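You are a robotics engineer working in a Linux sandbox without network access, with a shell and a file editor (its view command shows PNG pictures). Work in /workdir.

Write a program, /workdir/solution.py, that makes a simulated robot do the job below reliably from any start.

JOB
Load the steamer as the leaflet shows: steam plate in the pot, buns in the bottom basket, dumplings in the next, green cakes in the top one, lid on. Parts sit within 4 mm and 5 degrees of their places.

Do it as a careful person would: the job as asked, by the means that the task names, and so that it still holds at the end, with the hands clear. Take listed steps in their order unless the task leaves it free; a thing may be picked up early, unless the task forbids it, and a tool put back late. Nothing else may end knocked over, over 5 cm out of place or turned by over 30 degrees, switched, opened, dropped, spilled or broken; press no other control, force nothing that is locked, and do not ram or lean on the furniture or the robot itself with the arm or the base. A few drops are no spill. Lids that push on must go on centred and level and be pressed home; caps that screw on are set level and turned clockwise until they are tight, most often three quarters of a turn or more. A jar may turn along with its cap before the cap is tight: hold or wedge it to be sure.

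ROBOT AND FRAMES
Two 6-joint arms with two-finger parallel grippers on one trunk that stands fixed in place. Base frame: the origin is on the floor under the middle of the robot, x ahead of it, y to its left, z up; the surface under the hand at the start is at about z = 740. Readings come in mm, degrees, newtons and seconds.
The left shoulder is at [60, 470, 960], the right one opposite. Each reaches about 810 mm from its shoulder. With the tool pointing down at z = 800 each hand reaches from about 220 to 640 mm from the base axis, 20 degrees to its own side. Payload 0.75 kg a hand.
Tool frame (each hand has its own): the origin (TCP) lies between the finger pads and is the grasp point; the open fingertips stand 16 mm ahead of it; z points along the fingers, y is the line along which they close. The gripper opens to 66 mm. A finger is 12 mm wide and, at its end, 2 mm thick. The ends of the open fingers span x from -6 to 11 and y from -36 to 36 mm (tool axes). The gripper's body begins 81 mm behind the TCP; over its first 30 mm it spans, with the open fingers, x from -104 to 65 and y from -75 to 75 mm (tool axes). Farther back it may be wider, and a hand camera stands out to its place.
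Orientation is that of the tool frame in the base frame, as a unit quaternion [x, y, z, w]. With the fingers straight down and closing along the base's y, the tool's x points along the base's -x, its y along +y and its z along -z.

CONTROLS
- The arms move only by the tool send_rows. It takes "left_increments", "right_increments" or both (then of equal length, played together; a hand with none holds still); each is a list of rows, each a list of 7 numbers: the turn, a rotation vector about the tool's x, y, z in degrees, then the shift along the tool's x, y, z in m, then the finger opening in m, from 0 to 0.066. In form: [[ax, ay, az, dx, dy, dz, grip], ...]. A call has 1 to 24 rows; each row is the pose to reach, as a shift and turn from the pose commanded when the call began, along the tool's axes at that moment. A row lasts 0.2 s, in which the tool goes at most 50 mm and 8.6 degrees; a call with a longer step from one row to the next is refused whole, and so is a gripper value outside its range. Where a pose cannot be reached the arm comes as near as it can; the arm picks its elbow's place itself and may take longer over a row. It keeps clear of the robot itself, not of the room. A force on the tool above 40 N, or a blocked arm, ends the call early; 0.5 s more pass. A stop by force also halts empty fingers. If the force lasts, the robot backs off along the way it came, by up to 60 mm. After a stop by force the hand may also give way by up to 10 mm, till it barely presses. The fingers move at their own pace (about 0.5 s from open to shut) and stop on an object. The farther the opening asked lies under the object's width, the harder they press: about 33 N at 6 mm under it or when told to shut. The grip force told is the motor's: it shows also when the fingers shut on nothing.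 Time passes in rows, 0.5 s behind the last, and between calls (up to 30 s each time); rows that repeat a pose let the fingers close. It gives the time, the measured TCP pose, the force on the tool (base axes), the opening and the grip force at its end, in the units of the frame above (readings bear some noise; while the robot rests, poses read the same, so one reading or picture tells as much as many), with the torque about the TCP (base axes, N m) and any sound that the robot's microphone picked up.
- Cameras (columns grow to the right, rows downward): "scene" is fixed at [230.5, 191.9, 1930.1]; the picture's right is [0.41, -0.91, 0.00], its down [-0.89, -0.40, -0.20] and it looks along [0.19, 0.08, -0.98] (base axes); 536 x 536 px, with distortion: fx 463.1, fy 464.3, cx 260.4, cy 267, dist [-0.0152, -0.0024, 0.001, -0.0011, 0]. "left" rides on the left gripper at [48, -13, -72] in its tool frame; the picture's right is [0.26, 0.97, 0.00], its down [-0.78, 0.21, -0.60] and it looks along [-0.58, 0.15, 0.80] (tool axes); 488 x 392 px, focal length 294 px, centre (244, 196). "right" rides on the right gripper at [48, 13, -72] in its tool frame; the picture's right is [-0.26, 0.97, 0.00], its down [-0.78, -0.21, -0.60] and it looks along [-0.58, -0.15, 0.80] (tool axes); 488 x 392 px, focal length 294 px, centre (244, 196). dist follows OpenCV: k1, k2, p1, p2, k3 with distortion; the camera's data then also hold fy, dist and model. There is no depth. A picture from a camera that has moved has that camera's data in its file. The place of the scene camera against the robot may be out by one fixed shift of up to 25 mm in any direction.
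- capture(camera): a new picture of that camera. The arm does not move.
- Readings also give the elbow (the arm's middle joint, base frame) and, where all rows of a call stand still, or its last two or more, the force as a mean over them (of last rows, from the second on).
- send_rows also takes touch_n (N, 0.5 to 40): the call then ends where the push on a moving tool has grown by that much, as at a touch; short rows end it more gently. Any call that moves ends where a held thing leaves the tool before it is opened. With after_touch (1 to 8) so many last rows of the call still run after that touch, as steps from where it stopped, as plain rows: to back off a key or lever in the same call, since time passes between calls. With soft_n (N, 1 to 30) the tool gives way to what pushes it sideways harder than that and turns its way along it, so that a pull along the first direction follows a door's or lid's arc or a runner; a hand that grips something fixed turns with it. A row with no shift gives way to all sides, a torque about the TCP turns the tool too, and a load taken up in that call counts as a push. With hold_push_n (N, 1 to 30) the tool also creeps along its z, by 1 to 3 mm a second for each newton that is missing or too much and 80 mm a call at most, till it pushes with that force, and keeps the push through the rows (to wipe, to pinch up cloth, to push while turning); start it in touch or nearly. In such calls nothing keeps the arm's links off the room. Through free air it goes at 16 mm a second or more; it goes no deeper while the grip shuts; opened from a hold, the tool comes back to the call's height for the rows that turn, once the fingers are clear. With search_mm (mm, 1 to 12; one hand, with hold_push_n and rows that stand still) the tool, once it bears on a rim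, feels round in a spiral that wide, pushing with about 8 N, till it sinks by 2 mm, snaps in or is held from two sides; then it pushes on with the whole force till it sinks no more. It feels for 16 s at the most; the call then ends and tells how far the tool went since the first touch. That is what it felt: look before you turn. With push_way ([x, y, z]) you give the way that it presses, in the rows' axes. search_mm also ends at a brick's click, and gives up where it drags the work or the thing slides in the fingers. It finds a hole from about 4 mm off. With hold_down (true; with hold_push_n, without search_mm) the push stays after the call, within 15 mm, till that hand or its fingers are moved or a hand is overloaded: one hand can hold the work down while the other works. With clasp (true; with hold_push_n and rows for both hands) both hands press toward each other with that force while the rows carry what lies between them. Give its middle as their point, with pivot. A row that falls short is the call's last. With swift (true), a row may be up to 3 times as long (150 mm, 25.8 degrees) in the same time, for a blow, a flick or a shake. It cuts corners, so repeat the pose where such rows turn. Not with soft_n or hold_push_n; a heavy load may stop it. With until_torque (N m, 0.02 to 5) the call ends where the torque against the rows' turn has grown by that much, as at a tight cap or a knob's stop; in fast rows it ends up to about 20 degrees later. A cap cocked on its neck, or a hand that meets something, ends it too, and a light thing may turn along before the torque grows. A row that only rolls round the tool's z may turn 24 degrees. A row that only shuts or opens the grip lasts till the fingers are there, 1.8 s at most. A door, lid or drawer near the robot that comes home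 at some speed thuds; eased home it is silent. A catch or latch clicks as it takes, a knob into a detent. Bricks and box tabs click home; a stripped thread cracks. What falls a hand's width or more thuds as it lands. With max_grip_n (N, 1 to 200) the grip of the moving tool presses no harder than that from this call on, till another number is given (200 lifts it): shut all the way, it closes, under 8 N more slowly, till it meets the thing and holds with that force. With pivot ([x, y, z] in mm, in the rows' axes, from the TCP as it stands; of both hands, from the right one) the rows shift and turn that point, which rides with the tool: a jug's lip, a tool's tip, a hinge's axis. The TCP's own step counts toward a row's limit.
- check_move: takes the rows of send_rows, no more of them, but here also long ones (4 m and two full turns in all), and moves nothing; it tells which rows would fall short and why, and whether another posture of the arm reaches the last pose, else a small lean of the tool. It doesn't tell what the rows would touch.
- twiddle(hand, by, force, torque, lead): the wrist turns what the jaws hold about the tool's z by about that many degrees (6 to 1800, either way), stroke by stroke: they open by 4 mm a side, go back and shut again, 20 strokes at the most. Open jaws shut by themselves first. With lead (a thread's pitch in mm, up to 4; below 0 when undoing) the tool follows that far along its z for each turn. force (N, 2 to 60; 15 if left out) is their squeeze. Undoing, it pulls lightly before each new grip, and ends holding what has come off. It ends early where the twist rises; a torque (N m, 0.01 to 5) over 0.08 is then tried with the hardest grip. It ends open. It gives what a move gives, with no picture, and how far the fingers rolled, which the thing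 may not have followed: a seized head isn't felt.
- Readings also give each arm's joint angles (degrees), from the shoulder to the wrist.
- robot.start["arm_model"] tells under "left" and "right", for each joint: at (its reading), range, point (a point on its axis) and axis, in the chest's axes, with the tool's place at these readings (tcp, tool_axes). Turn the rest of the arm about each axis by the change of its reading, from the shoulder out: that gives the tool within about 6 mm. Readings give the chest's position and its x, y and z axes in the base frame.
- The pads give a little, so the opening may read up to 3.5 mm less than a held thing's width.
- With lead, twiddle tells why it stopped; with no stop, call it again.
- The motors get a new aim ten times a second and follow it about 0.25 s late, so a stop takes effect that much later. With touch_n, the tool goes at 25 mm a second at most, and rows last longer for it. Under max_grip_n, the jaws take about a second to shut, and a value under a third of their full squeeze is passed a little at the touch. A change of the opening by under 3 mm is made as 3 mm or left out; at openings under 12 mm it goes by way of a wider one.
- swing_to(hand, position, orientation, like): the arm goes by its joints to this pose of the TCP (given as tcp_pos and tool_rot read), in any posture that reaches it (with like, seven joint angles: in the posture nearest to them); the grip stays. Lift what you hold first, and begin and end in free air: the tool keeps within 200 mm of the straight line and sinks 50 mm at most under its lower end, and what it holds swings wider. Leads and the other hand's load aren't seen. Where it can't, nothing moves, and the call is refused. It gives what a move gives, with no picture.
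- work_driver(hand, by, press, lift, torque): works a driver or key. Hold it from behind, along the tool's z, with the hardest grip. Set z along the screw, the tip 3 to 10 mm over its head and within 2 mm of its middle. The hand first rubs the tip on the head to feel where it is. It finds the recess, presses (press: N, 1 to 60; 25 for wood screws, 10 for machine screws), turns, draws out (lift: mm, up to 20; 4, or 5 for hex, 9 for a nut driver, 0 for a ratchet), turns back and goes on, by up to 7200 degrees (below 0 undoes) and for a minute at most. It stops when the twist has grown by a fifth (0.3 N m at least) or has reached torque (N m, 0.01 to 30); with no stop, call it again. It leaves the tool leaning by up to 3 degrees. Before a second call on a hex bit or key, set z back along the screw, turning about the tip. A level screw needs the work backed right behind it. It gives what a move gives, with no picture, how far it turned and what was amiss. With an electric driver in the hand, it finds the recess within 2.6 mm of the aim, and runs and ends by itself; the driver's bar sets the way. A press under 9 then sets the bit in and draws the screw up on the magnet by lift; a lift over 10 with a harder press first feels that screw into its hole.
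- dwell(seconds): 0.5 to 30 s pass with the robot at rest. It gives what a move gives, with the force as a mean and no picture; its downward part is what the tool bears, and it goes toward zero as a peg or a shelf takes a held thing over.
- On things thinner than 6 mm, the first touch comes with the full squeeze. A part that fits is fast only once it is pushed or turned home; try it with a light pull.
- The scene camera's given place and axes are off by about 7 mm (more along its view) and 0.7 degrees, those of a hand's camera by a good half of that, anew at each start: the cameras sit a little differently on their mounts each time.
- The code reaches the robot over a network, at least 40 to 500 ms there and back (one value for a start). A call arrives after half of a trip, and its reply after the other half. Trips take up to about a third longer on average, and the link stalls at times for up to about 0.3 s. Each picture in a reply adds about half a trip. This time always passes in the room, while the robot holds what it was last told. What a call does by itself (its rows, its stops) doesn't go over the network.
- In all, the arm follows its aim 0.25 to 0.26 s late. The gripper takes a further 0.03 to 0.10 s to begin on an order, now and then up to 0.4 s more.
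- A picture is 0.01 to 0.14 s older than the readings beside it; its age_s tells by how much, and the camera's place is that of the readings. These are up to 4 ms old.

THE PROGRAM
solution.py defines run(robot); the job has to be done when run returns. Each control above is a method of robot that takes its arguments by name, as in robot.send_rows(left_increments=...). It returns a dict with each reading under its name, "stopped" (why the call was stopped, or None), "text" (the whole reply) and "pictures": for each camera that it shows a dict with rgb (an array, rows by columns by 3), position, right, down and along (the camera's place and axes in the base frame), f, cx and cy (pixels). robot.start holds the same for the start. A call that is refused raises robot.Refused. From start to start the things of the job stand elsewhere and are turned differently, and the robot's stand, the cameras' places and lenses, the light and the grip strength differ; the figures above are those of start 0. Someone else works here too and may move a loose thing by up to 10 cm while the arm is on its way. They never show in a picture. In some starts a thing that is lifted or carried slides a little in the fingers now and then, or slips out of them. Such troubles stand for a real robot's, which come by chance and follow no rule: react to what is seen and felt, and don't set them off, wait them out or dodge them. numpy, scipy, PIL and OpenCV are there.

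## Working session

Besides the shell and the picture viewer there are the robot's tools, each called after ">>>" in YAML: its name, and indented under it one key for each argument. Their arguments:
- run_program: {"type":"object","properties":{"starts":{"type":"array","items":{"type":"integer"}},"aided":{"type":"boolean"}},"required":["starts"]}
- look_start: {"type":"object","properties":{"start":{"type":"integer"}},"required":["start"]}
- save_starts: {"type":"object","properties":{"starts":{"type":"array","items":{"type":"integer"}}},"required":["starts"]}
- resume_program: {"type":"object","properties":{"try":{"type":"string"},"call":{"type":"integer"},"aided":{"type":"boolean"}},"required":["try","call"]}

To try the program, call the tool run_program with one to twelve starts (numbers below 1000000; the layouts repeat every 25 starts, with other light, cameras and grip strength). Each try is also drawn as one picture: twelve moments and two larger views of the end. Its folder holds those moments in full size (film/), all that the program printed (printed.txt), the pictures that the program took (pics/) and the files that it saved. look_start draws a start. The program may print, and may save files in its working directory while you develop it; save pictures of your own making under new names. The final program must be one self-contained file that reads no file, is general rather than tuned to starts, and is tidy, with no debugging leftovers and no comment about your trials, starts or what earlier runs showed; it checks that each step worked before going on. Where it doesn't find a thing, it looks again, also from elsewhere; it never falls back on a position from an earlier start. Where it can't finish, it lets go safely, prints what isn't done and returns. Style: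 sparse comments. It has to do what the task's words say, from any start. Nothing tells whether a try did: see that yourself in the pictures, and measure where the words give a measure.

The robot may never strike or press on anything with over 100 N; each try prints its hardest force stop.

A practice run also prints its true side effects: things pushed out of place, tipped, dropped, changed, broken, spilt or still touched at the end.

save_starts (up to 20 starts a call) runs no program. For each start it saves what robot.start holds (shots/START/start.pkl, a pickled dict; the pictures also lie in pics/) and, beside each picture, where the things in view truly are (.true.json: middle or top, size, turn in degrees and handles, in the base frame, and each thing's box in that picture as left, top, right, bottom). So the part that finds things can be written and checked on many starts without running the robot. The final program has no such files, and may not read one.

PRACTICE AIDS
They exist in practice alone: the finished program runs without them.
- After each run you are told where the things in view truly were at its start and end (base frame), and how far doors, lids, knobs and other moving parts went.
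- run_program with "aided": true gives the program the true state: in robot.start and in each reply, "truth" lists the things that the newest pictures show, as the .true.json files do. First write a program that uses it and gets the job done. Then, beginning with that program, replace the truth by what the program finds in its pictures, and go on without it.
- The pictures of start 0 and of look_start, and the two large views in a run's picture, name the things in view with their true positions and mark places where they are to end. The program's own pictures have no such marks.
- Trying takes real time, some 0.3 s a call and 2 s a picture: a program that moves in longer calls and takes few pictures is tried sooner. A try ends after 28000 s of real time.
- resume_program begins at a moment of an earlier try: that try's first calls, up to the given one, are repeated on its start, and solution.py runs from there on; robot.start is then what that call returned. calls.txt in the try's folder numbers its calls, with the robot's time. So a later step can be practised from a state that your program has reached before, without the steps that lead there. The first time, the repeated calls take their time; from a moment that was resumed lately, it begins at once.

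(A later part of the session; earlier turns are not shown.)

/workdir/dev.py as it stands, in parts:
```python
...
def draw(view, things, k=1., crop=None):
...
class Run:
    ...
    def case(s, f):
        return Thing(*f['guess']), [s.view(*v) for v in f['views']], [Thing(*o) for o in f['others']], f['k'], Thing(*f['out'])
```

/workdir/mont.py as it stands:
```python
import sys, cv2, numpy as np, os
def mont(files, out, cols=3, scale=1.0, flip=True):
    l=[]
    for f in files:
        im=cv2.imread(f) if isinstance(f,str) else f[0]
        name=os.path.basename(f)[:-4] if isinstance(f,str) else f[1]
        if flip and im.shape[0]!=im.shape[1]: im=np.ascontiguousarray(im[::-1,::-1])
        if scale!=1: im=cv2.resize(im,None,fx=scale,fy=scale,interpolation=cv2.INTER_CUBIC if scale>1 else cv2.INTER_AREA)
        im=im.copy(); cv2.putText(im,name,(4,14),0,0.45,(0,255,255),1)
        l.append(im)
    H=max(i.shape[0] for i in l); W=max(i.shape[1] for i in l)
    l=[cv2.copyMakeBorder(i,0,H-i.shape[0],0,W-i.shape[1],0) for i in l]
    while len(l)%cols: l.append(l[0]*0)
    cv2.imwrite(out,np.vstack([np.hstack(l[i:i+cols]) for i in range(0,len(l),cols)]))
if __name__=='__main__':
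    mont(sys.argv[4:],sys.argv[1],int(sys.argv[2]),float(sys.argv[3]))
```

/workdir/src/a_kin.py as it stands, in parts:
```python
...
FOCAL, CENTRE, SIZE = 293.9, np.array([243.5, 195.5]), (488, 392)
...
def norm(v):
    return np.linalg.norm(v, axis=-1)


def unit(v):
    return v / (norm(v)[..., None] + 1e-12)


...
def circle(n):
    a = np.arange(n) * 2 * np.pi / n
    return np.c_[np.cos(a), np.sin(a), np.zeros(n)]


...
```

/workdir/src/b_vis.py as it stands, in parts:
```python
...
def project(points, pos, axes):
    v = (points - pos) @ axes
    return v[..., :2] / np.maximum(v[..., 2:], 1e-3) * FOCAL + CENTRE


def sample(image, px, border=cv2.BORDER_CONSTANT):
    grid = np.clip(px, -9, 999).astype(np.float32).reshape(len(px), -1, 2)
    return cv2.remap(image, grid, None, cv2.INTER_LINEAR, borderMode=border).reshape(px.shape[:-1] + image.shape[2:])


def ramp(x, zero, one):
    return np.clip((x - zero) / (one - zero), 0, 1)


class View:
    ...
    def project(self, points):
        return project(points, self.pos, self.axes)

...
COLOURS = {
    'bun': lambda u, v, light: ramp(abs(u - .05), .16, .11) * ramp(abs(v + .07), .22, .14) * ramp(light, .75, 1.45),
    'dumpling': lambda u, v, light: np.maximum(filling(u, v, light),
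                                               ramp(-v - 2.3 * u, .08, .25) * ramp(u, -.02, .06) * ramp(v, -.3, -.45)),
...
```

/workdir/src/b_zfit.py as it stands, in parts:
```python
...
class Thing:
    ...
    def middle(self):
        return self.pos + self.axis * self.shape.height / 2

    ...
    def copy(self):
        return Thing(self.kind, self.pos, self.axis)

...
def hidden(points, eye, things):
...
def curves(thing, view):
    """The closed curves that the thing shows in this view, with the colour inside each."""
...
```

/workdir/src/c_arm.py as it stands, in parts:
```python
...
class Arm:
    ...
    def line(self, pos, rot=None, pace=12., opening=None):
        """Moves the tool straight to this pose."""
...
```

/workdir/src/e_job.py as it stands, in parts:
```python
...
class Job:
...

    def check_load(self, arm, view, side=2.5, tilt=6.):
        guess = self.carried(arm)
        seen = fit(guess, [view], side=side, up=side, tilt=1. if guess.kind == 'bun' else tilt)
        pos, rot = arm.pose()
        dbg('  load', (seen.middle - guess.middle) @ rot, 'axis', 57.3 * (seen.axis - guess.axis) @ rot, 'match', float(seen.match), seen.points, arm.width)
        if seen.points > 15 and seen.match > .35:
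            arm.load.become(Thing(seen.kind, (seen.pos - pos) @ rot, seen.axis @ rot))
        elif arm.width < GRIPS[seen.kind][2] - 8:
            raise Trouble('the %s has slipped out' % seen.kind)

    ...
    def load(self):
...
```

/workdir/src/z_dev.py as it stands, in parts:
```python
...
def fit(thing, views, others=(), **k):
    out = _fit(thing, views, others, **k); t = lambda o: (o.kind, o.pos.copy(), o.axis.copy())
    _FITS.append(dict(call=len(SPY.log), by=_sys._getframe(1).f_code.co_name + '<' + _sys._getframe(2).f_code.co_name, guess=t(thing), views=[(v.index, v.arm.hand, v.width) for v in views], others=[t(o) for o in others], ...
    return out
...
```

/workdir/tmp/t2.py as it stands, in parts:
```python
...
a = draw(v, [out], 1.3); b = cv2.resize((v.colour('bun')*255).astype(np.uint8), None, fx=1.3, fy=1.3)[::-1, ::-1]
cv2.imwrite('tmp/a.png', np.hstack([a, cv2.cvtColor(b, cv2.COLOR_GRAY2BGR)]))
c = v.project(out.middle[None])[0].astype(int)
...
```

```bash
cd /workdir && for s in 0 1 4; do echo == $s; grep 'SEATED\|TROUBLE\|grasped' runs/011_start$s/notes.txt | grep -v 'bun had been' | cut -c1-110 | awk '{printf "%s | ", $0} /SEATED|TROUBLE/{print ""}'; done
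```

```text
== 0
84 grasped dumpling 34.10 [-0.3  0.9 -2.5] | 100 grasped plate 16.90 [ 0.9 -0.7  0.2] | 123 grasped plate 16.90 [ 0.7 -1.4  0.1] | 138 SEATED plate [-0.1 -3.5 -0.7] 0.11 None None | 
146 grasped basket 10.80 [-0.4 -0.1 -0.5] | 161 SEATED basket [-1.   0.8 -0.2] 0.48 -29.425966 -30.00 | 
242 grasped basket 11.00 [ 0.  -0.4 -0.7] | 257 SEATED basket [-1.4  0.8  0.3] 0.50 -33.967613 -30.00 | 
265 grasped dumpling 34.80 [ 1.   0.4 -0.5] | 274 SEATED dumpling [-0.3  1.6  0.6] 0.33 None None | 
282 grasped dumpling 34.10 [ 1.6 -0.1 -0.1] | 290 SEATED dumpling [ 0.  -1.   0.9] 0.39 None None | 
298 grasped dumpling 34.30 [ 1.  -0.9 -0.3] | 307 SEATED dumpling [-0.9 -2.3  0.4] 1.48 None None | 
318 grasped dumpling 33.90 [ 0.9 -0.4 -1. ] | 327 SEATED dumpling [-0.   1.6  0.8] 0.53 None None | 
336 grasped dumpling 34.80 [-0.7 -0.8 -1.7] | 353 grasped dumpling 34.10 [ 0.8 -0.1 -2.3] | 359 TROUBLE the left arm was stopped: stopped in row 8 (left hand): the held thing left the tool; the commande | 
367 grasped dumpling 35.00 [ 1.  -1.7 -0.1] | 374 TROUBLE the left arm was stopped: stopped in row 11 (left hand): the held thing left the tool; the command | 
384 grasped dumpling 33.20 [ 0.2  0.8 -2.3] | 401 grasped dumpling 33.70 [ 1.3 -0.7  0.2] | 409 SEATED dumpling [1.  0.3 1.1] 0.65 None None | 
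417 grasped basket 9.70 [ 1.5  0.3 -0.1] | 433 SEATED basket [ 0.3 -1.1 -0.1] 0.19 -31.159662 -30.00 | 
442 grasped cake 38.10 [-1.7  1.6 -2.5] | 451 SEATED cake [3.  0.9 0.9] 0.66 None None | 
459 grasped cake 38.10 [ 1.7 -0.8  0.7] | 468 SEATED cake [ 1.  -2.9  0.7] 1.81 None None | 
477 grasped cake 38.10 [ 0.8 -1.5 -0.1] | 486 SEATED cake [1.1 1.7 1.8] 0.10 None None | 
495 grasped cake 37.60 [ 2.2  0.5 -0.2] | 512 grasped cake 38.30 [ 1.1 -1.2  0. ] | 521 SEATED cake [ 1.7 -0.4  3.3] 1.95 None None | 
532 grasped cake 46.20 [-0.2  0.1 -0.1] | 534 TROUBLE the grasp missed the cake | 
542 grasped cake 38.10 [-1.1 -0.8 -1.1] | 559 grasped cake 38.10 [-0.3  1.  -1.4] | 567 SEATED cake [4.3 0.  0.6] 4.35 None None | 
575 grasped cake 38.10 [-0.  -0.  -1.8] | 583 SEATED cake [ 3.7 -1.2  0.6] 5.23 None None | 
591 grasped cake 37.80 [-0.   0.2 -0.4] | 599 SEATED cake [2.9 0.  1.5] 4.73 None None | 
609 grasped lid 24.90 [-0.7 -1.5  0.1] | 623 SEATED lid [-0.9  1.8 -0.1] 0.19 None None | 
== 1
83 grasped dumpling 34.70 [ 0.4  1.1 -1.6] | 100 grasped cake 37.80 [2.1 2.1 0.4] | 106 TROUBLE the right arm was stopped: stopped in row 7 (right hand): the held thing left the tool; the comman | 
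114 grasped cake 38.20 [0.9 1.9 0.2] | 128 grasped plate 17.20 [ 1.   0.4 -1. ] | 150 grasped plate 17.20 [ 0.3 -0.8  0.2] | 165 SEATED plate [-1.7 -1.8 -0.7] 0.23 None None | 
173 grasped basket 9.80 [ 0.7  0.  -0.6] | 188 SEATED basket [-1.8 -0.9  0.2] 0.35 -29.733093 -29.00 | 
270 grasped basket 10.50 [ 0.1  0.2 -0.4] | 286 SEATED basket [-0.1  0.1 -0.1] 0.18 -26.82903 -29.00 | 
294 grasped dumpling 34.30 [ 1.6  0.4 -0.2] | 302 SEATED dumpling [-0.1  1.6  0.3] 0.56 None None | 
310 grasped dumpling 34.70 [-0.7 -0.1 -1.7] | 319 SEATED dumpling [-1.5  0.6  0.8] 2.71 None None | 
327 grasped dumpling 35.10 [ 2.5  2.5 -1.3] | 336 SEATED dumpling [-1.4  0.3  0.4] 1.26 None None | 
344 grasped dumpling 33.90 [ 1.5  0.5 -0. ] | 353 SEATED dumpling [-0.7  0.3 -0.5] 1.00 None None | 
363 grasped dumpling 34.70 [-0.3  0.1 -1.9] | 380 grasped dumpling 34.70 [-1.  -0.  -0.2] | 388 SEATED dumpling [-0.4 -1.5 -0.1] 1.08 None None | 
398 grasped basket 9.80 [1.6 0.6 0.2] | 414 SEATED basket [-0.3 -1.   0.1] 0.38 -29.774607 -29.00 | 
423 grasped cake 38.20 [ 1.5 -0.9  0.2] | 432 SEATED cake [ 0.5 -1.9  1. ] 1.32 None None | 
440 grasped cake 37.80 [ 0.7 -2.7  0.1] | 449 SEATED cake [3.  0.1 1.7] 0.62 None None | 
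460 grasped cake 38.20 [ 2.8  0.3 -0. ] | 468 SEATED cake [-3.3  0.8  0.9] 1.74 None None | 
477 grasped cake 38.20 [ 1.   0.9 -0.4] | 494 grasped cake 37.80 [ 4.3  2.  -0. ] | 502 SEATED cake [-0.9 -0.8 -1. ] 5.75 None None | 
511 grasped cake 38.20 [-1.  -0.5 -0.9] | 528 grasped cake 37.80 [ 3.9  1.6 -0.2] | 536 SEATED cake [ 2.5 -0.7  1.5] 3.46 None None | 
548 grasped lid 24.60 [1.5 0.1 0.4] | 563 SEATED lid [ 5.9 -2.3  2.1] 4.31 None None | 
571 grasped lid 24.60 [-0.2 -0.1 -0.2] | 586 SEATED lid [ 0.1 -1.2 -0.8] 0.14 None None | 
== 4
83 grasped dumpling 35.00 [ 1.1  0.5 -1.1] | 99 grasped dumpling 34.80 [-0.3 -1.9 -0.5] | 114 grasped plate 17.00 [0.7 0.4 0.3] | 120 TROUBLE the right arm was stopped: stopped in row 7 (right hand): the held thing left the tool; the comman | 
130 grasped plate 17.00 [2.9 0.7 0.1] | 150 grasped plate 17.00 [-0.6 -1.8  0. ] | 163 SEATED plate [ 1.1  0.3 -0.1] 0.28 None None | 
171 grasped basket 10.40 [-0.3  0.4 -0.3] | 186 SEATED basket [-1.2 -0.8  0.5] 0.17 -34.035007 -30.00 | 
219 grasped bun 47.80 [ 0.   0.6 -0.5] | 228 SEATED bun [ 0.4 -3.  -1.5] 3.06 None None | 
236 grasped bun 48.40 [-0.4  0.3 -0.7] | 318 TROUBLE a bun was lost | 
327 grasped bun 49.10 [ 2.1 -0.6 -0.9] | 409 TROUBLE a bun was lost | 
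418 grasped bun 49.10 [-0.3  1.9 -2.3] | 499 TROUBLE a bun was lost | 
508 grasped basket 10.30 [-0.2 -0.1 -0.8] | 523 SEATED basket [ 2.7 -4.7  4.6] 1.37 -35.68661 -30.00 | 
531 grasped basket 7.30 [-5.1 -6.3  0.3] | 585 TROUBLE the left arm was stopped: stopped in row 7 (left hand): the force on the tool passed its limit at  | 
595 grasped basket 9.80 [ 0.   0.  -0.3] | 610 SEATED basket [-0.1 -0.3 -0. ] 0.32 -37.76725 -30.00 | 
618 grasped dumpling 34.50 [2.1 1.4 0.2] | 626 SEATED dumpling [-3.6 -1.2  0.1] 0.72 None None | 
634 grasped dumpling 34.60 [1.7 0.  0.4] | 642 SEATED dumpling [-1.  -0.   1.3] 0.59 None None | 
650 grasped dumpling 34.80 [ 1.4 -0.6  0.6] | 658 SEATED dumpling [-1.4 -1.1  1.4] 0.58 None None | 
667 grasped dumpling 34.30 [ 1.3 -2.4 -0.5] | 675 SEATED dumpling [-0.1 -2.4 -0.1] 1.41 None None | 
683 grasped dumpling 34.80 [-0.1 -0.4 -0.5] | 692 SEATED dumpling [ 0.3  2.2 -0. ] 0.60 None None | 
701 grasped dumpling 35.00 [ 0.2 -1.5 -2. ] | 718 grasped dumpling 34.80 [-0.3 -0.2 -1.4] | 726 SEATED dumpling [0.4 1.3 0.6] 1.52 None None | 
734 grasped basket 10.80 [-0.3  0.1 -0.5] | 748 SEATED basket [ 0.3 -2.   0.3] 0.18 -37.319195 -30.00 | 
756 grasped cake 38.40 [ 0.6 -2.3  0.2] | 765 SEATED cake [ 1.3 -1.1 -0.5] 2.07 None None | 
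774 grasped cake 37.80 [-0.6 -0.  -0.9] | 791 grasped cake 38.40 [ 1.2 -1.7  1. ] | 800 SEATED cake [ 2.9 -3.4  2.1] 1.42 None None | 
808 grasped cake 38.00 [0.7 0.  0.2] | 816 SEATED cake [ 0.3 -2.9  1.4] 1.85 None None | 
825 grasped cake 38.50 [ 1.4 -2.1 -0.8] | 842 grasped cake 38.40 [ 1.2 -1.1  0.5] | 851 SEATED cake [ 3.1 -0.4  0.5] 0.99 None None | 
860 grasped cake 37.70 [-0.8 -1.2 -0.9] | 877 grasped cake 37.80 [ 0.6 -2.5  0.1] | 886 SEATED cake [ 0.7 -0.8  0.8] 2.19 None None | 
897 grasped cake 43.80 [-0.1 -0.2 -0.1] | 915 grasped cake 38.00 [-0.8  0.3 -0.8] | 923 SEATED cake [ 4.5 -1.8  0.1] 6.10 None None | 
931 grasped cake 38.50 [-1.1 -1.  -0.6] | 939 SEATED cake [1.7 0.5 1.6] 2.90 None None | 
948 grasped lid 24.70 [ 2.   0.7 -0. ] | 970 grasped lid 24.80 [ 0.6 -1.2  0.2] | 985 SEATED lid [-0.2  0.2 -0.8] 0.59 None None | 
```

```bash
cd /workdir && cat > tmp/t3.py <<'EOF'
import sys; sys.path.insert(0,'/workdir')
import pickle, numpy as np
for r in sys.argv[1:]:
    log = pickle.load(open(r + '/log.pkl', 'rb'))
    for i, (n, k, e) in enumerate(log):
        if e.get('stopped'):
            h = 'left' if 'left_increments' in k else 'right'
            print(r, i, len(k[h+'_increments']), e['stopped'], '|', {x: e[x] for x in e if x.startswith(h) and 'joint' not in x and 'elbow' not in x}, e['time'])
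            if i < 130: print(e['text'][:700])
            print('   before', [ (x[2].get(h+'_tcp_pos'), x[2].get(h+'_gripper_width'), x[2].get(h+'_grasp_force')) for x in log[i-3:i] if x[0]!='capture'])
EOF
python3 tmp/t3.py runs/011_start0 runs/011_start1 runs/011_start4 | cut -c1-900; cat tmp/r4.txt
```

```text
runs/011_start0 353 9 stopped in row 8 (left hand): the held thing left the tool; the commanded pose is now the measured one | {'left_tcp_pos': [393.6, -35.6, 826.7], 'left_tool_rot': [0.514, 0.854, -0.051, 0.065], 'left_force': [-5.5, 7.9, -0.3], 'left_moment': [-0.13, -0.06, 0.0], 'left_gripper_width': 12.1, 'left_grasp_force': 0.2} 863.9
   before [([391.8, -36.5, 774.5], 52.8, 0.0), ([392.6, -36.6, 772.3], 34.1, 4.3), ([392.7, -36.6, 772.3], 34.1, 3.8)]
runs/011_start0 368 22 stopped in row 11 (left hand): the held thing left the tool; the commanded pose is now the measured one | {'left_tcp_pos': [497.4, 120.2, 959.9], 'left_tool_rot': [0.373, 0.924, -0.044, 0.071], 'left_force': [1.2, 0.0, -0.5], 'left_moment': [0.01, -0.06, 0.0], 'left_gripper_width': 3.7, 'left_grasp_force': 0.1} 898.0
   before [([395.6, -35.7, 773.0], 35.0, 3.8), ([395.6, -35.8, 772.9], 35.0, 3.7), ([395.6, -33.7, 824.2], 35.0, 4.0)]
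runs/011_start1 100 9 stopped in row 7 (right hand): the held thing left the tool; the commanded pose is now the measured one | {'right_tcp_pos': [363.3, -65.8, 820.1], 'right_tool_rot': [-0.119, 0.975, 0.008, 0.187], 'right_force': [0.8, -0.1, -0.2], 'right_moment': [-0.04, 0.03, -0.04], 'right_gripper_width': 12.1, 'right_grasp_force': 0.1} 256.9
time: 256.9
left_tcp_pos: [293.5, 553.6, 1065.0]
left_tool_rot: [-0.022, 0.999, -0.014, 0.026]
left_force: [1.2, 0.6, 0.6]
left_moment: [0.05, -0.01, 0.03]
left_gripper_width: 42.1
left_grasp_force: 0.1
left_joint angles: [-21.8, -22.5, 0.0, 111.7, 2.6, 88.6, -19.2]
left_elbow: [3.8, 448.1, 1260.0]
right_tcp_pos: [363.3, -65.8, 820.1]
right_tool_rot: [-0.119, 0.975, 0.008, 0.187]
right_force: [0.8, -0.1, -0.2]
right_moment: [-0.04, 0.03, -0.04]
right_gripper_width: 12.1
right_grasp_force: 0.1
right_joint angles: [59.5, 32.6, 0.0, 93.1, -24.5, 42.9, 61.9]
right_elbow: [167.1, -287.9, 1181.1]
right joints allow a turn about the tool's z of: [110.0, -230.0]
chest position: [0.1, 0.1, 960.2]
che
   before [([363.0, -65.5, 770.8], 56.2, 0.1), ([364.9, -63.6, 771.2], 37.8, 2.8), ([365.0, -63.4, 771.2], 37.8, 3.0)]
runs/011_start4 114 9 stopped in row 7 (right hand): the held thing left the tool; the commanded pose is now the measured one | {'right_tcp_pos': [637.7, -270.2, 810.8], 'right_tool_rot': [-0.064, 0.993, 0.057, 0.084], 'right_force': [-5.0, -1.6, -0.8], 'right_moment': [0.09, -0.14, -0.02], 'right_gripper_width': 0.0, 'right_grasp_force': 26.2} 298.4
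time: 298.4
left_tcp_pos: [280.0, 559.0, 1063.5]
left_tool_rot: [0.0, 1.0, 0.006, 0.001]
left_force: [-0.9, -0.2, -0.6]
left_moment: [0.05, -0.07, -0.01]
left_gripper_width: 41.9
left_grasp_force: 0.2
left_joint angles: [-21.5, -23.2, 0.0, 112.5, -0.6, 90.5, -21.5]
left_elbow: [1.1, 447.1, 1258.9]
right_tcp_pos: [637.7, -270.2, 810.8]
right_tool_rot: [-0.064, 0.993, 0.057, 0.084]
right_force: [-5.0, -1.6, -0.8]
right_moment: [0.09, -0.14, -0.02]
right_gripper_width: 0.0
right_grasp_force: 26.2
right_joint angles: [17.8, 56.1, 0.0, 47.8, 4.4, 65.4, 8.8]
right_elbow: [328.8, -384.2, 1078.1]
right joints allow a turn about the tool's z of: [160.0, -180.0]
chest position: [-0.1, -0.1, 960.0]
che
   before [([638.3, -270.9, 761.6], 35.0, 0.2), ([638.8, -270.7, 761.7], 17.0, 22.5), ([639.0, -270.5, 761.9], 17.0, 22.6)]
runs/011_start4 331 10 stopped in row 8 (left hand): the held thing left the tool; the commanded pose is now the measured one | {'left_tcp_pos': [558.1, 234.7, 876.8], 'left_tool_rot': [0.606, 0.787, 0.078, -0.081], 'left_force': [-2.9, 1.5, 1.4], 'left_moment': [-0.05, -0.11, 0.0], 'left_gripper_width': 45.1, 'left_grasp_force': 4.0} 753.5
   before [([490.2, 208.0, 943.7], 49.1, 4.3), ([557.0, 232.1, 911.6], 49.1, 3.6)]
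runs/011_start4 421 11 stopped in row 8 (left hand): the held thing left the tool; the commanded pose is now the measured one | {'left_tcp_pos': [557.8, 235.4, 876.1], 'left_tool_rot': [0.673, 0.731, 0.068, -0.087], 'left_force': [-1.4, 2.0, 2.1], 'left_moment': [-0.09, -0.15, -0.04], 'left_gripper_width': 45.2, 'left_grasp_force': 3.7} 933.0
   before [([412.1, 138.7, 819.4], 49.1, 3.3), ([557.1, 233.2, 913.7], 49.0, 2.7)]
runs/011_start4 539 8 stopped in row 7 (left hand): the force on the tool passed its limit at 44 N (the readings are from after the stop); the commanded pose is now the measured one | {'left_tcp_pos': [503.3, 163.4, 933.7], 'left_tool_rot': [0.556, 0.829, -0.009, 0.068], 'left_force': [-3.8, 3.6, -0.5], 'left_moment': [-0.2, -0.06, -0.05], 'left_gripper_width': 3.2, 'left_grasp_force': 32.7} 1156.1
   before [([503.4, 164.6, 935.8], 3.4, 33.3), ([503.0, 164.4, 935.9], 3.2, 33.1)]
```

```bash
cd /workdir && sleep 60; cat tmp/r4.txt; cat > tmp/t4.py <<'EOF'
import sys; sys.path.insert(0,'/workdir')
from dev import *
R = Run('runs/011_start4')
ims = []
for f in R.fits:
    if f['guess'][0] == 'bun' and 186 < f['call'] < 500 and len(f['views']) == 1 and f['points'] > 10 and f['by'].split('<')[0] in ('refit', 'check_load'):
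        g, views, others, k, out = R.case(f)
        if norm(views[0].project(out.middle[None])[0] - CENTRE) > 170: continue
        im = draw(views[0], [out], 1., (out.middle, 105)); cv2.putText(im, '%d %.2f' % (f['call'], f['match']), (3, 15), 0, .5, (0, 255, 0), 1); ims.append(im)
ims = ims[:24]; ims += [0*ims[0]] * (-len(ims) % 6)
cv2.imwrite('tmp/a.png', np.vstack([np.hstack(ims[i:i+6]) for i in range(0, len(ims), 6)]))
EOF
python3 tmp/t4.py
```

```text
not done: bun
not done: bun
not done: bun
calls 986 real 183 cpu 182
```

View /workdir/tmp/a.png

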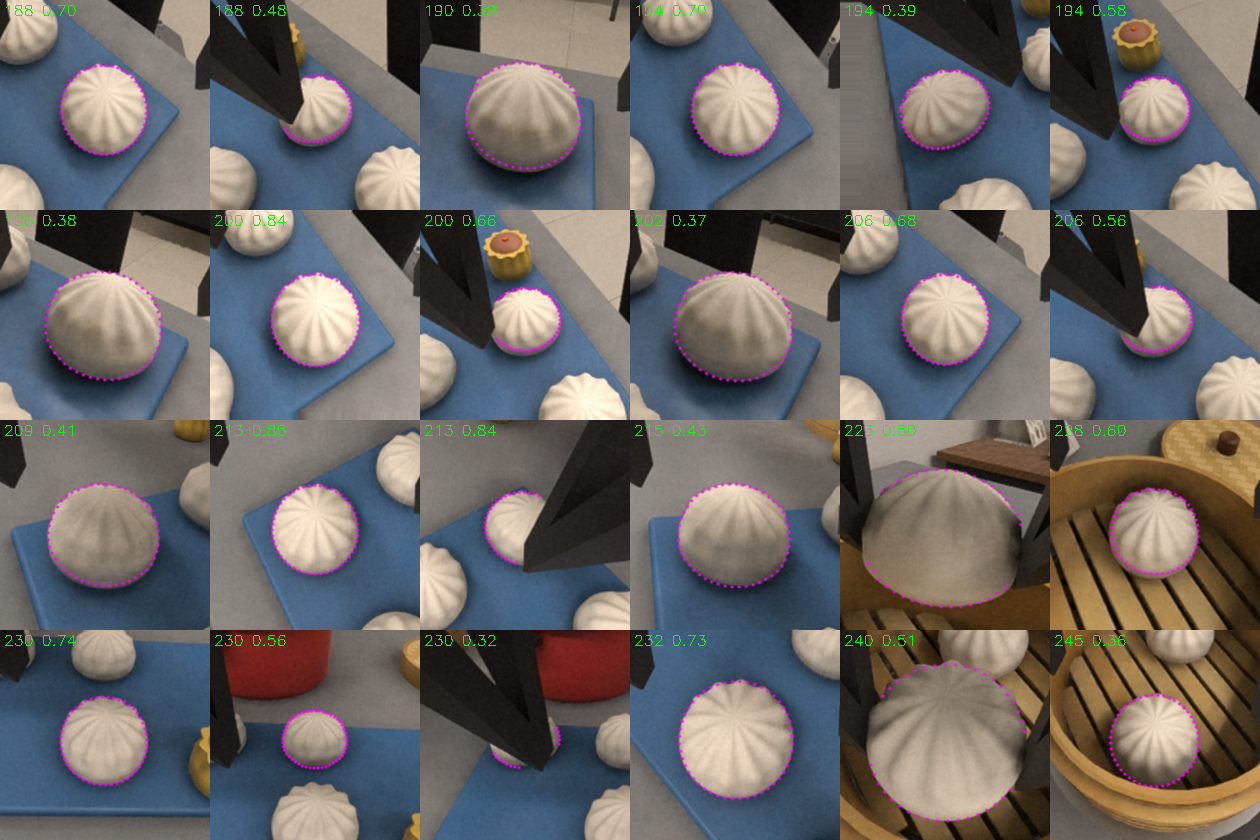

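```bash
cd /workdir && cat > tmp/t5.py <<'EOF'
import sys; sys.path.insert(0,'/workdir')
from dev import *
canvas = []
for r in ['runs/011_start4', 'runs/011_start0']:
    R = Run(r); data = {'in': [], 'out': []}
    for f in R.fits:
        if f['guess'][0] == 'bun' and f['call'] > 80 and len(f['views']) == 1 and f['points'] > 30 and f['match'] > .3 and f['by'].split('<')[0] in ('refit', 'check_load'):
            g, views, others, k, out = R.case(f); v = views[0]
            pts = next(curves(out, v))[0]; px = v.project(pts); c = px.mean(0); n = unit(px - c)
            ok = sample(v.free, px) > .9; ok[ok] = ~hidden(pts[ok], v.pos, others)
            for key, d in (('in', -4), ('in', -7), ('out', 6)):
                rgb = sample(v.image, (px + n * d)[ok]) + .02
                data[key].append(np.c_[np.log(rgb[:, 0] / rgb[:, 1]), np.log(rgb[:, 2] / rgb[:, 1]), rgb[:, 1]])
    a = np.full((400, 600, 3), 255, np.uint8); b = a.copy()
    for key, col in (('out', (200, 100, 0)), ('in', (0, 0, 255))):
        for u, w, l in np.vstack(data[key]):
            cv2.circle(a, (int(300 + u * 600), int(150 - w * 400)), 1, col, -1)
            cv2.circle(b, (int(200 + (u - w) * 500), int(399 - l * 160)), 1, col, -1)
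    for t in np.arange(-.4, .81, .1):
        cv2.line(a, (int(300 + t * 600), 0), (int(300 + t * 600), 400), (0, 0, 0) if abs(t) < .01 else (200,) * 3); cv2.line(a, (0, int(150 + t * 400)), (600, int(150 + t * 400)), (0, 0, 0) if abs(t) < .01 else (200,) * 3)
        cv2.line(b, (int(200 + t * 500), 0), (int(200 + t * 500), 400), (0, 0, 0) if abs(t) < .01 else (200,) * 3)
    for t in (.5, 1, 1.5, 2): cv2.line(b, (0, int(399 - t * 160)), (600, int(399 - t * 160)), (200,) * 3)
    canvas.append(np.hstack([a, b]))
cv2.imwrite('tmp/a.png', np.vstack(canvas))
EOF
python3 tmp/t5.py
```

```text
(no output)
```

View /workdir/tmp/a.png

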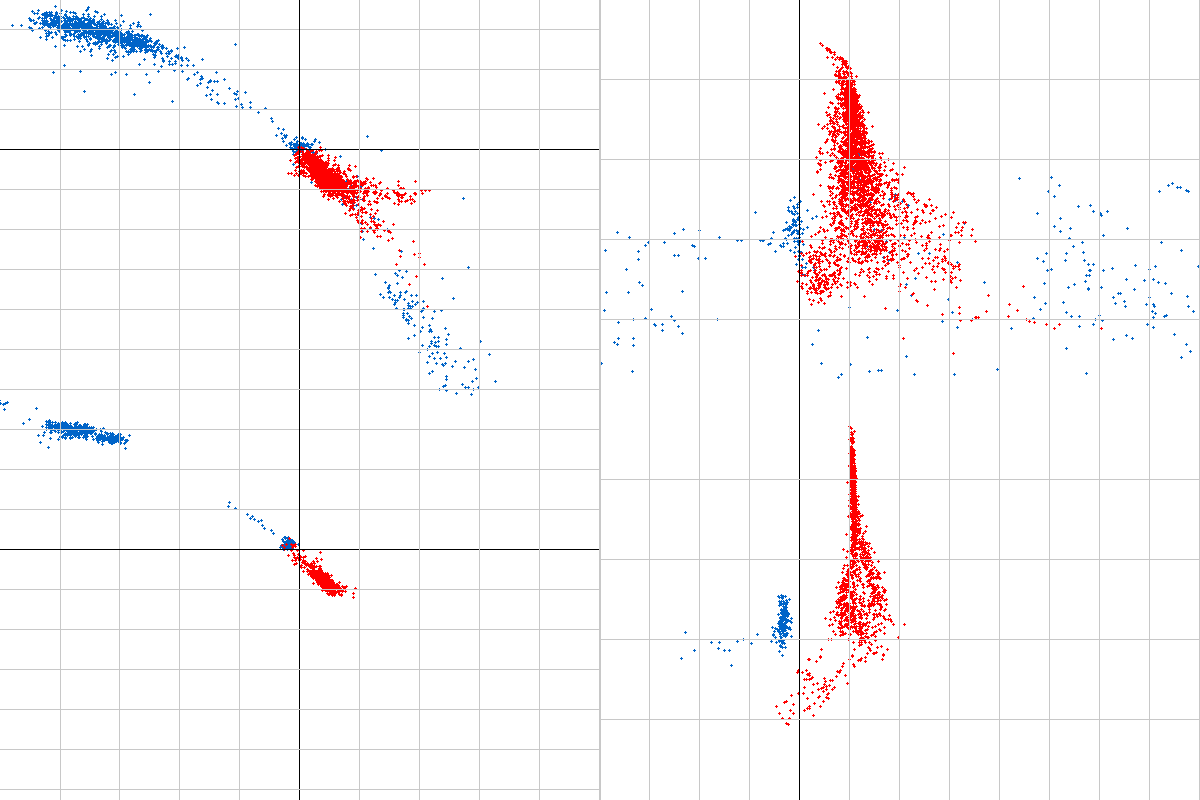

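```bash
cd /workdir && python3 - <<'EOF'
s = open('src/b_vis.py').read()
s = s.replace('''    'bun': lambda u, v, light: ramp(abs(u - .05), .16, .11) * ramp(abs(v + .07), .22, .14) * ramp(light, .75, 1.45),
''', '''    'bun': lambda u, v, light: (np.interp(u - v, [-.25, -.1, 0, .07, .3, .5], [0, .45, .45, 1, 1, 0])
                                * ramp(u, -.12, -.06) * ramp(light, .3, .5)),
''')
open('src/b_vis.py', 'w').write(s)
EOF
cat > tmp/t4.py <<'EOF'
import sys; sys.path.insert(0,'/workdir')
from dev import *
ims = []
for r, lo, hi in (('runs/011_start4', 186, 500), ('runs/011_start0', 160, 170)):
  R = Run(r)
  for f in R.fits:
    if f['guess'][0] == 'bun' and lo < f['call'] < hi and len(f['views']) == 1 and f['points'] > 10 and f['by'].split('<')[0] in ('refit', 'check_load'):
        g, views, others, k, out = R.case(f)
        if norm(views[0].project(out.middle[None])[0] - CENTRE) > 170: continue
        out = fit(g, views, others, **k)
        im = draw(views[0], [out], 1., (out.middle, 105)); cv2.putText(im, '%d %.2f %.2f' % (f['call'], f['match'], out.match), (3, 15), 0, .5, (0, 255, 0), 1); ims.append(im)
print(len(ims))
ims = ims[:6] + ims[-18:]; ims += [0*ims[0]] * (-len(ims) % 6)
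cv2.imwrite('tmp/a.png', np.vstack([np.hstack(ims[i:i+6]) for i in range(0, len(ims), 6)]))
EOF
python3 tmp/t4.py; python3 -c "
import pickle; d=pickle.load(open('tmp/cal9.pkl','rb')); print(type(d), list(d)[:3]); print(d[list(d)[0]])"
```

```text
34
<class 'dict'> [('runs/009_start1', 'left'), ('runs/009_start1', 'right'), ('runs/009_start10', 'left')]
(array([-3.08316077e-10, -1.94621601e-01,  1.30077245e-01,  2.28233575e+00,
        7.75032871e-01,  2.50169334e+00, -2.56890282e+00,  1.38424379e+00,
        1.17796418e+00,  3.27169004e-01, -3.36249948e-01, -9.93563101e-02]), array([88., 94., 92.]), array([[ 466.57954431,  614.99038938,  754.15062408],
       [ 695.29481125,  355.93081458,  801.33688618],
       [ 695.29481125,  355.93081458,  801.33688618],
       [ 793.70609414,  322.63688028,  972.88211343],
       [ 841.21409281,  282.76019234,  998.22628085],
       [ 823.73749111,  311.90265378,  995.91480517],
       [ 750.6547483 ,  312.80499842,  887.47698195],
       [ 718.98624275,  313.69566428,  832.2788644 ],
       [ 767.90235529,  319.18482829, 1000.70735309],
       [ 656.04534842,  401.34174147,  800.58565262],
       [ 786.20089211,  335.11723007,  997.95952899],
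       [ 686.74314198,  357.35703989,  792.95705033],
       [ 686.74314198,  357.35703989,  792.95705033],
       [ 700.74474281,  312.34327236,  814.28811125],
       [ 825.00843667,  324.60529394,  992.19609874],
       [ 563.56154824,  459.74821929,  757.46812116],
       [ 563.56154824,  459.74821929,  757.46812116],
       [ 467.88951531,  431.72531374,  848.55067207],
       [ 467.88951531,  431.72531374,  848.55067207],
       [ 485.57111274,  436.93384745,  831.50788962],
       [ 456.94190651,  428.49827778,  859.12186935],
       [ 485.57111274,  436.93384745,  831.50788962],
       [ 456.94190651,  428.49827778,  859.12186935],
       [ 706.31230267,  337.48463098,  823.04381111],
       [ 803.23558563,  382.50355905,  994.7602615 ],
       [ 698.44935149,   43.77434342,  783.72100504],
       [ 803.31721136,  358.20746123,  992.24921578],
       [ 798.56332283,  404.92521611,  988.62662514],
       [ 745.44074531,  314.67363133,  889.365517  ],
       [ 802.94836804,  366.54693765,  991.99602476],
       [ 798.56332283,  404.92521611,  988.62662514],
       [ 768.92033359,  360.32027977,  934.65797619],
       [ 672.80247283,  364.03746758,  763.10043032],
       [ 747.1141469 ,  413.61010747,  898.55078578],
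       [ 808.0949323 ,  362.72100444, 1000.48861676],
       [ 713.42984692,  360.49105669,  842.65205433],
       [ 762.84646759,  402.59844622,  922.16508786],
       [ 711.83731506,  316.40825847,  835.8276289 ],
       [ 770.85082456,  329.86994724,  933.89116422],
       [ 449.47687075,  235.71223589,  841.14496469],
       [ 765.21937552,  369.28467593,  918.99740948],
       [ 733.43609055,  359.3247279 ,  869.61759835],
       [ 491.11365422,  398.68188812,  794.9860136 ],
       [ 793.73710127,  322.62713826,  972.87636223],
       [ 702.45995435,  312.39066434,  812.38208627],
       [ 807.58889232,  305.87519756,  995.0218455 ],
       [ 701.95735741,  311.86219095,  813.61762924],
       [ 803.23827881,  382.50300426,  994.75987157],
       [ 796.63633197,  414.4094532 ,  987.24046665],
       [ 718.24723631,  359.10138303,  840.33535637],
       [ 808.25291542,  348.78000828, 1000.83816228],
       [ 769.92137351,  360.06050632,  934.39389729],
       [ 793.55354596,  323.60023879,  970.30657851],
       [ 694.20547074,  356.26760323,  801.97596731],
       [ 791.17574922,  353.78513976,  973.45384187],
       [ 808.25291542,  348.78000828, 1000.83816228],
       [ 802.98424852,  366.53855682,  991.99065649],
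       [ 692.12412402,  351.01967738,  795.87037277],
       [ 807.58889232,  305.87519756,  995.0218455 ],
       [ 793.19928871,  306.6842906 ,  970.13185622],
       [ 805.56191323,  342.89865304,  994.72315529],
       [ 750.74989742,  320.65935837,  897.20501049],
       [ 748.82178503,  352.98347755,  897.45749925],
       [ 733.34513043,  359.35014787,  869.65483176],
       [ 694.20547074,  356.26760323,  801.97596731],
       [ 803.23827881,  382.50300426,  994.75987157],
       [ 802.87549795,  358.31690855,  992.31506848],
       [ 807.83675875,  362.78246388, 1000.52316191],
       [ 707.28426851,  316.94813835,  821.18099639],
       [ 707.28426851,  316.94813835,  821.18099639],
       [ 714.75465974,  316.60173516,  834.91221489],
       [ 747.68326309,  314.81063981,  888.71924139],
       [ 707.45639764,  317.10323452,  821.25621988],
       [ 684.13062375,  354.76969111,  779.0559097 ],
       [ 704.01980049,  401.54899667,  823.64292217],
       [ 735.19515359,  375.25344429,  872.24110992],
       [ 669.61648617,  363.29132631,  765.6478001 ],
       [ 723.64143481,  100.74721647,  824.09599844],
       [ 715.87347201,   98.09891384,  819.60318804],
       [ 724.08850313,  100.53313639,  823.88802033],
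       [ 745.0322613 ,  358.65756277,  845.75859205],
       [ 724.54644894,  100.70680662,  833.83949463],
       [ 703.18883879,  312.69162568,  812.48657678],
       [ 703.70743789,  313.31243274,  811.3833104 ],
       [ 771.09025259,   79.72585052,  910.26827316],
       [ 719.40734464,  141.79076675,  826.15374568],
       [ 725.28161982,  100.00520001,  833.3812906 ],
       [ 737.09363155,  227.12630693,  862.86843916],
       [ 770.65144737,  115.82617873,  909.42021319],
       [ 771.09025259,   79.72585052,  910.26827316],
       [ 793.63940443,  322.54556623,  972.92543526],
       [ 741.02138584,  258.76813766,  871.25849238],
       [ 707.58275144,  317.05042733,  821.16959772],
       [ 720.63030823,  230.0485617 ,  834.60604653],
       [ 810.55071234,  231.3945644 ,  992.45414984],
       [ 704.22038265,  401.51021994,  823.50542926],
       [ 800.55121548,  221.85929289,  974.00148004],
       [ 799.92544803,  179.81480582,  972.12642727],
       [ 757.0868253 ,  219.72911493,  897.60972411],
       [ 812.74837779,  262.98698188, 1001.05638013],
       [ 794.78480669,  220.18193223,  964.30755195],
       [ 810.59518555,  330.10062771, 1000.58036008],
       [ 750.86905056,  320.64346365,  897.35832161],
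       [ 688.55591321,  357.25176051,  791.55558308],
       [ 812.50039088,  257.12165679,  997.75216955],
       [ 811.30594824,  113.58863196,  984.39899239],
       [ 771.04579588,  171.49831707,  919.16245925],
       [ 801.14777018,  307.50833539,  984.31368241],
       [ 757.0868253 ,  219.72911493,  897.60972411],
       [ 794.8158398 ,   61.43879592,  946.97139346],
       [ 688.55591321,  357.25176051,  791.55558308],
       [ 755.60413824,   66.66869996,  880.64899077],
       [ 701.50037121,   95.12241412,  786.02271943],
       [ 792.15406745,   61.54719929,  946.31803642],
       [ 707.58275144,  317.05042733,  821.16959772],
       [ 701.35917187,   79.00406508,  787.50000147],
       [ 720.63030823,  230.0485617 ,  834.60604653],
       [ 808.39100778,  348.83877718, 1000.90652158],
       [ 813.44175083,  138.36165548,  996.36754449],
       [ 798.59302405,  259.35353615,  971.94922578],
       [ 776.41297846,  259.93320604,  931.58616604],
       [ 701.35917187,   79.00406508,  787.50000147],
       [ 755.61280806,  252.85983718,  895.98727242],
       [ 816.39135058,  213.32806923, 1001.01434067],
       [ 717.78552688,   96.21958874,  818.31301392],
       [ 695.40169482,  115.97533716,  782.51286543],
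       [ 704.14720567,   97.90399867,  802.10171813],
       [ 722.19852624,  115.81994821,  825.52907866],
       [ 717.47324573,   97.16875839,  817.89915605],
       [ 713.09876802,  115.05237568,  831.37180347],
       [ 803.23722796,  382.50368037,  994.76317646],
       [ 803.03576405,  366.55264484,  992.1304161 ],
       [ 791.17421734,  415.67473088,  974.32695128],
       [ 718.02214663,   88.02711974,  820.46177368],
       [ 770.81456976,  360.63847424,  934.12176527],
       [ 709.70044427,   78.05625599,  804.38666841],
       [ 761.44841264,  402.19121378,  923.51632486],
       [ 747.71575454,  413.79521603,  898.37053568],
       [ 704.83900954,  401.60981753,  824.03596221],
       [ 709.70044427,   78.05625599,  804.38666841],
       [ 719.00083681,   96.38195874,  816.93372924],
       [ 721.93332566,  362.12693115,  837.61753926],
       [ 707.24827753,   96.25386966,  799.93282849],
       [ 721.49640787,  116.14234898,  825.95305943],
       [ 807.61534587,  362.62798108, 1000.78656975],
       [ 722.22093222,   93.24519204,  825.068431  ],
       [ 802.43062825,  358.09514721,  991.9956379 ],
       [ 696.26269002,  115.5501432 ,  781.84755048],
       [ 706.01501962,   85.25912427,  797.4356062 ],
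       [ 707.53326322,  317.14337287,  820.8606506 ],
       [ 726.1625954 ,   99.99817219,  833.67396767],
       [ 711.94828347,   88.50514409,  805.46541671],
       [ 732.70452468,  359.16509136,  869.41148484],
       [ 807.61534587,  362.62798108, 1000.78656975],
       [ 694.85724113,   79.63256952,  774.42026146],
       [ 721.49640787,  116.14234898,  825.95305943],
       [ 687.63998   ,  356.51900518,  792.2898075 ],
       [ 718.30164812,   81.44811383,  820.66065536],
       [ 713.29656282,   73.55570265,  807.05074229],
       [ 722.32409164,  101.45202079,  825.26877777],
       [ 695.80040921,   91.09000135,  777.05355327],
       [ 717.56967099,   97.11909368,  817.83821596],
       [ 727.45899958,   99.3552829 ,  832.92695121],
       [ 309.86116969, -110.37117647,  743.94483947],
       [ 360.94479302, -131.15380753,  767.87333919],
       [ 321.49124127, -272.87880067,  748.58327801],
       [ 365.00469009, -255.36145883,  754.2909554 ],
       [ 373.28363429,  254.19819084,  731.87503421],
       [ 365.71963489,   74.18325033,  799.31307994],
       [ 362.55053636,  237.1677539 ,  779.48064572],
       [ 355.06059121,  231.77554127,  781.52263483],
       [ 489.63284459, -218.13902625,  741.51710824],
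       [ 306.10272704, -115.94840681,  755.88656885],
       [ 330.32974265, -309.01119714,  752.69548625],
       [ 321.7061487 , -120.6335367 ,  759.4203277 ],
       [ 295.30157085, -168.55897525,  784.35527231],
       [ 364.69772156,  -68.12098713,  755.65553689],
       [ 297.80999983,  -10.96457335,  779.60208057],
       [ 361.61060026, -128.57295745,  771.25078906],
       [ 368.60168264,  -50.69348857,  771.4626082 ],
       [ 381.09517406,  -47.07140764,  762.73591191],
       [ 358.28383201,  -50.56626332,  756.72301132],
       [ 313.62480363, -311.57289295,  763.05136572],
       [ 477.5698318 , -249.1872085 ,  755.67667892],
       [ 291.71586389, -122.66246809,  767.95853482],
       [ 359.44193228,   77.00850225,  776.93121015],
       [ 396.21627524,  256.34882486,  751.50347898],
       [ 403.43030034,   34.06147964,  747.97453567],
       [ 355.06059121,  231.77554127,  781.52263483],
       [ 720.89034102,  115.85633048,  826.94090028],
       [ 719.53120784,  141.63430083,  826.27929555],
       [ 706.45247356,   96.58162402,  799.64551973],
       [ 720.01167469,   76.28110942,  819.0699735 ],
       [ 718.76704567,   54.69468792,  823.7290567 ],
       [ 724.50201113,   99.52426015,  835.37541616],
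       [ 709.74058059,   78.6220173 ,  801.89799445],
       [ 706.87441092,  230.49103583,  813.66394221],
       [ 717.22385315,   96.89782738,  818.29728519],
       [ 719.39370161,  141.70419505,  826.39991834],
       [ 695.83946315,  115.23184128,  782.14351135],
       [ 725.34874826,   98.97493086,  834.67307632],
       [ 720.00653028,   76.28493212,  819.07461218],
       [ 754.726417  ,   66.71663369,  881.09033851],
       [ 740.94012614,   57.23547443,  888.58789337],
       [ 488.78747186,  -27.18159728,  764.57231147],
       [ 347.88630325,   66.66104838,  772.05842673],
       [ 376.34583297,   63.96767109,  779.96440671],
       [ 352.38977688,   64.79883024,  781.3805157 ],
       [ 348.76648486,   73.54486304,  781.82591714],
       [ 369.22594176,   59.33051394,  778.64973192],
       [ 373.78950005,   87.67052444,  780.43264419],
       [ 369.22594176,   59.33051394,  778.64973192],
       [ 349.45407292,   68.93597735,  785.18764421],
       [ 349.45407292,   68.93597735,  785.18764421],
       [ 720.61543539,  142.06931633,  825.14149678],
       [ 721.78773637,   66.9581456 ,  847.68686691],
       [ 687.75988686,  106.63706419,  810.74840967],
       [ 720.61543539,  142.06931633,  825.14149678],
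       [ 689.94043341,  114.76778823,  785.98029245],
       [ 718.48047091,   99.37360774,  837.55588311],
       [ 723.37627132,  140.31932844,  835.28906756],
       [ 742.08919603,   61.11510699,  877.43982995],
       [ 731.81297632,  115.54058392,  832.87467096],
       [ 752.27522887,   66.66005725,  881.92150949],
       [ 608.99769867,  -34.63615571,  768.82541036],
       [ 680.00786169,   98.33571132,  795.36486893],
       [ 525.41092181,  -26.89136897,  790.25940993]]))
```

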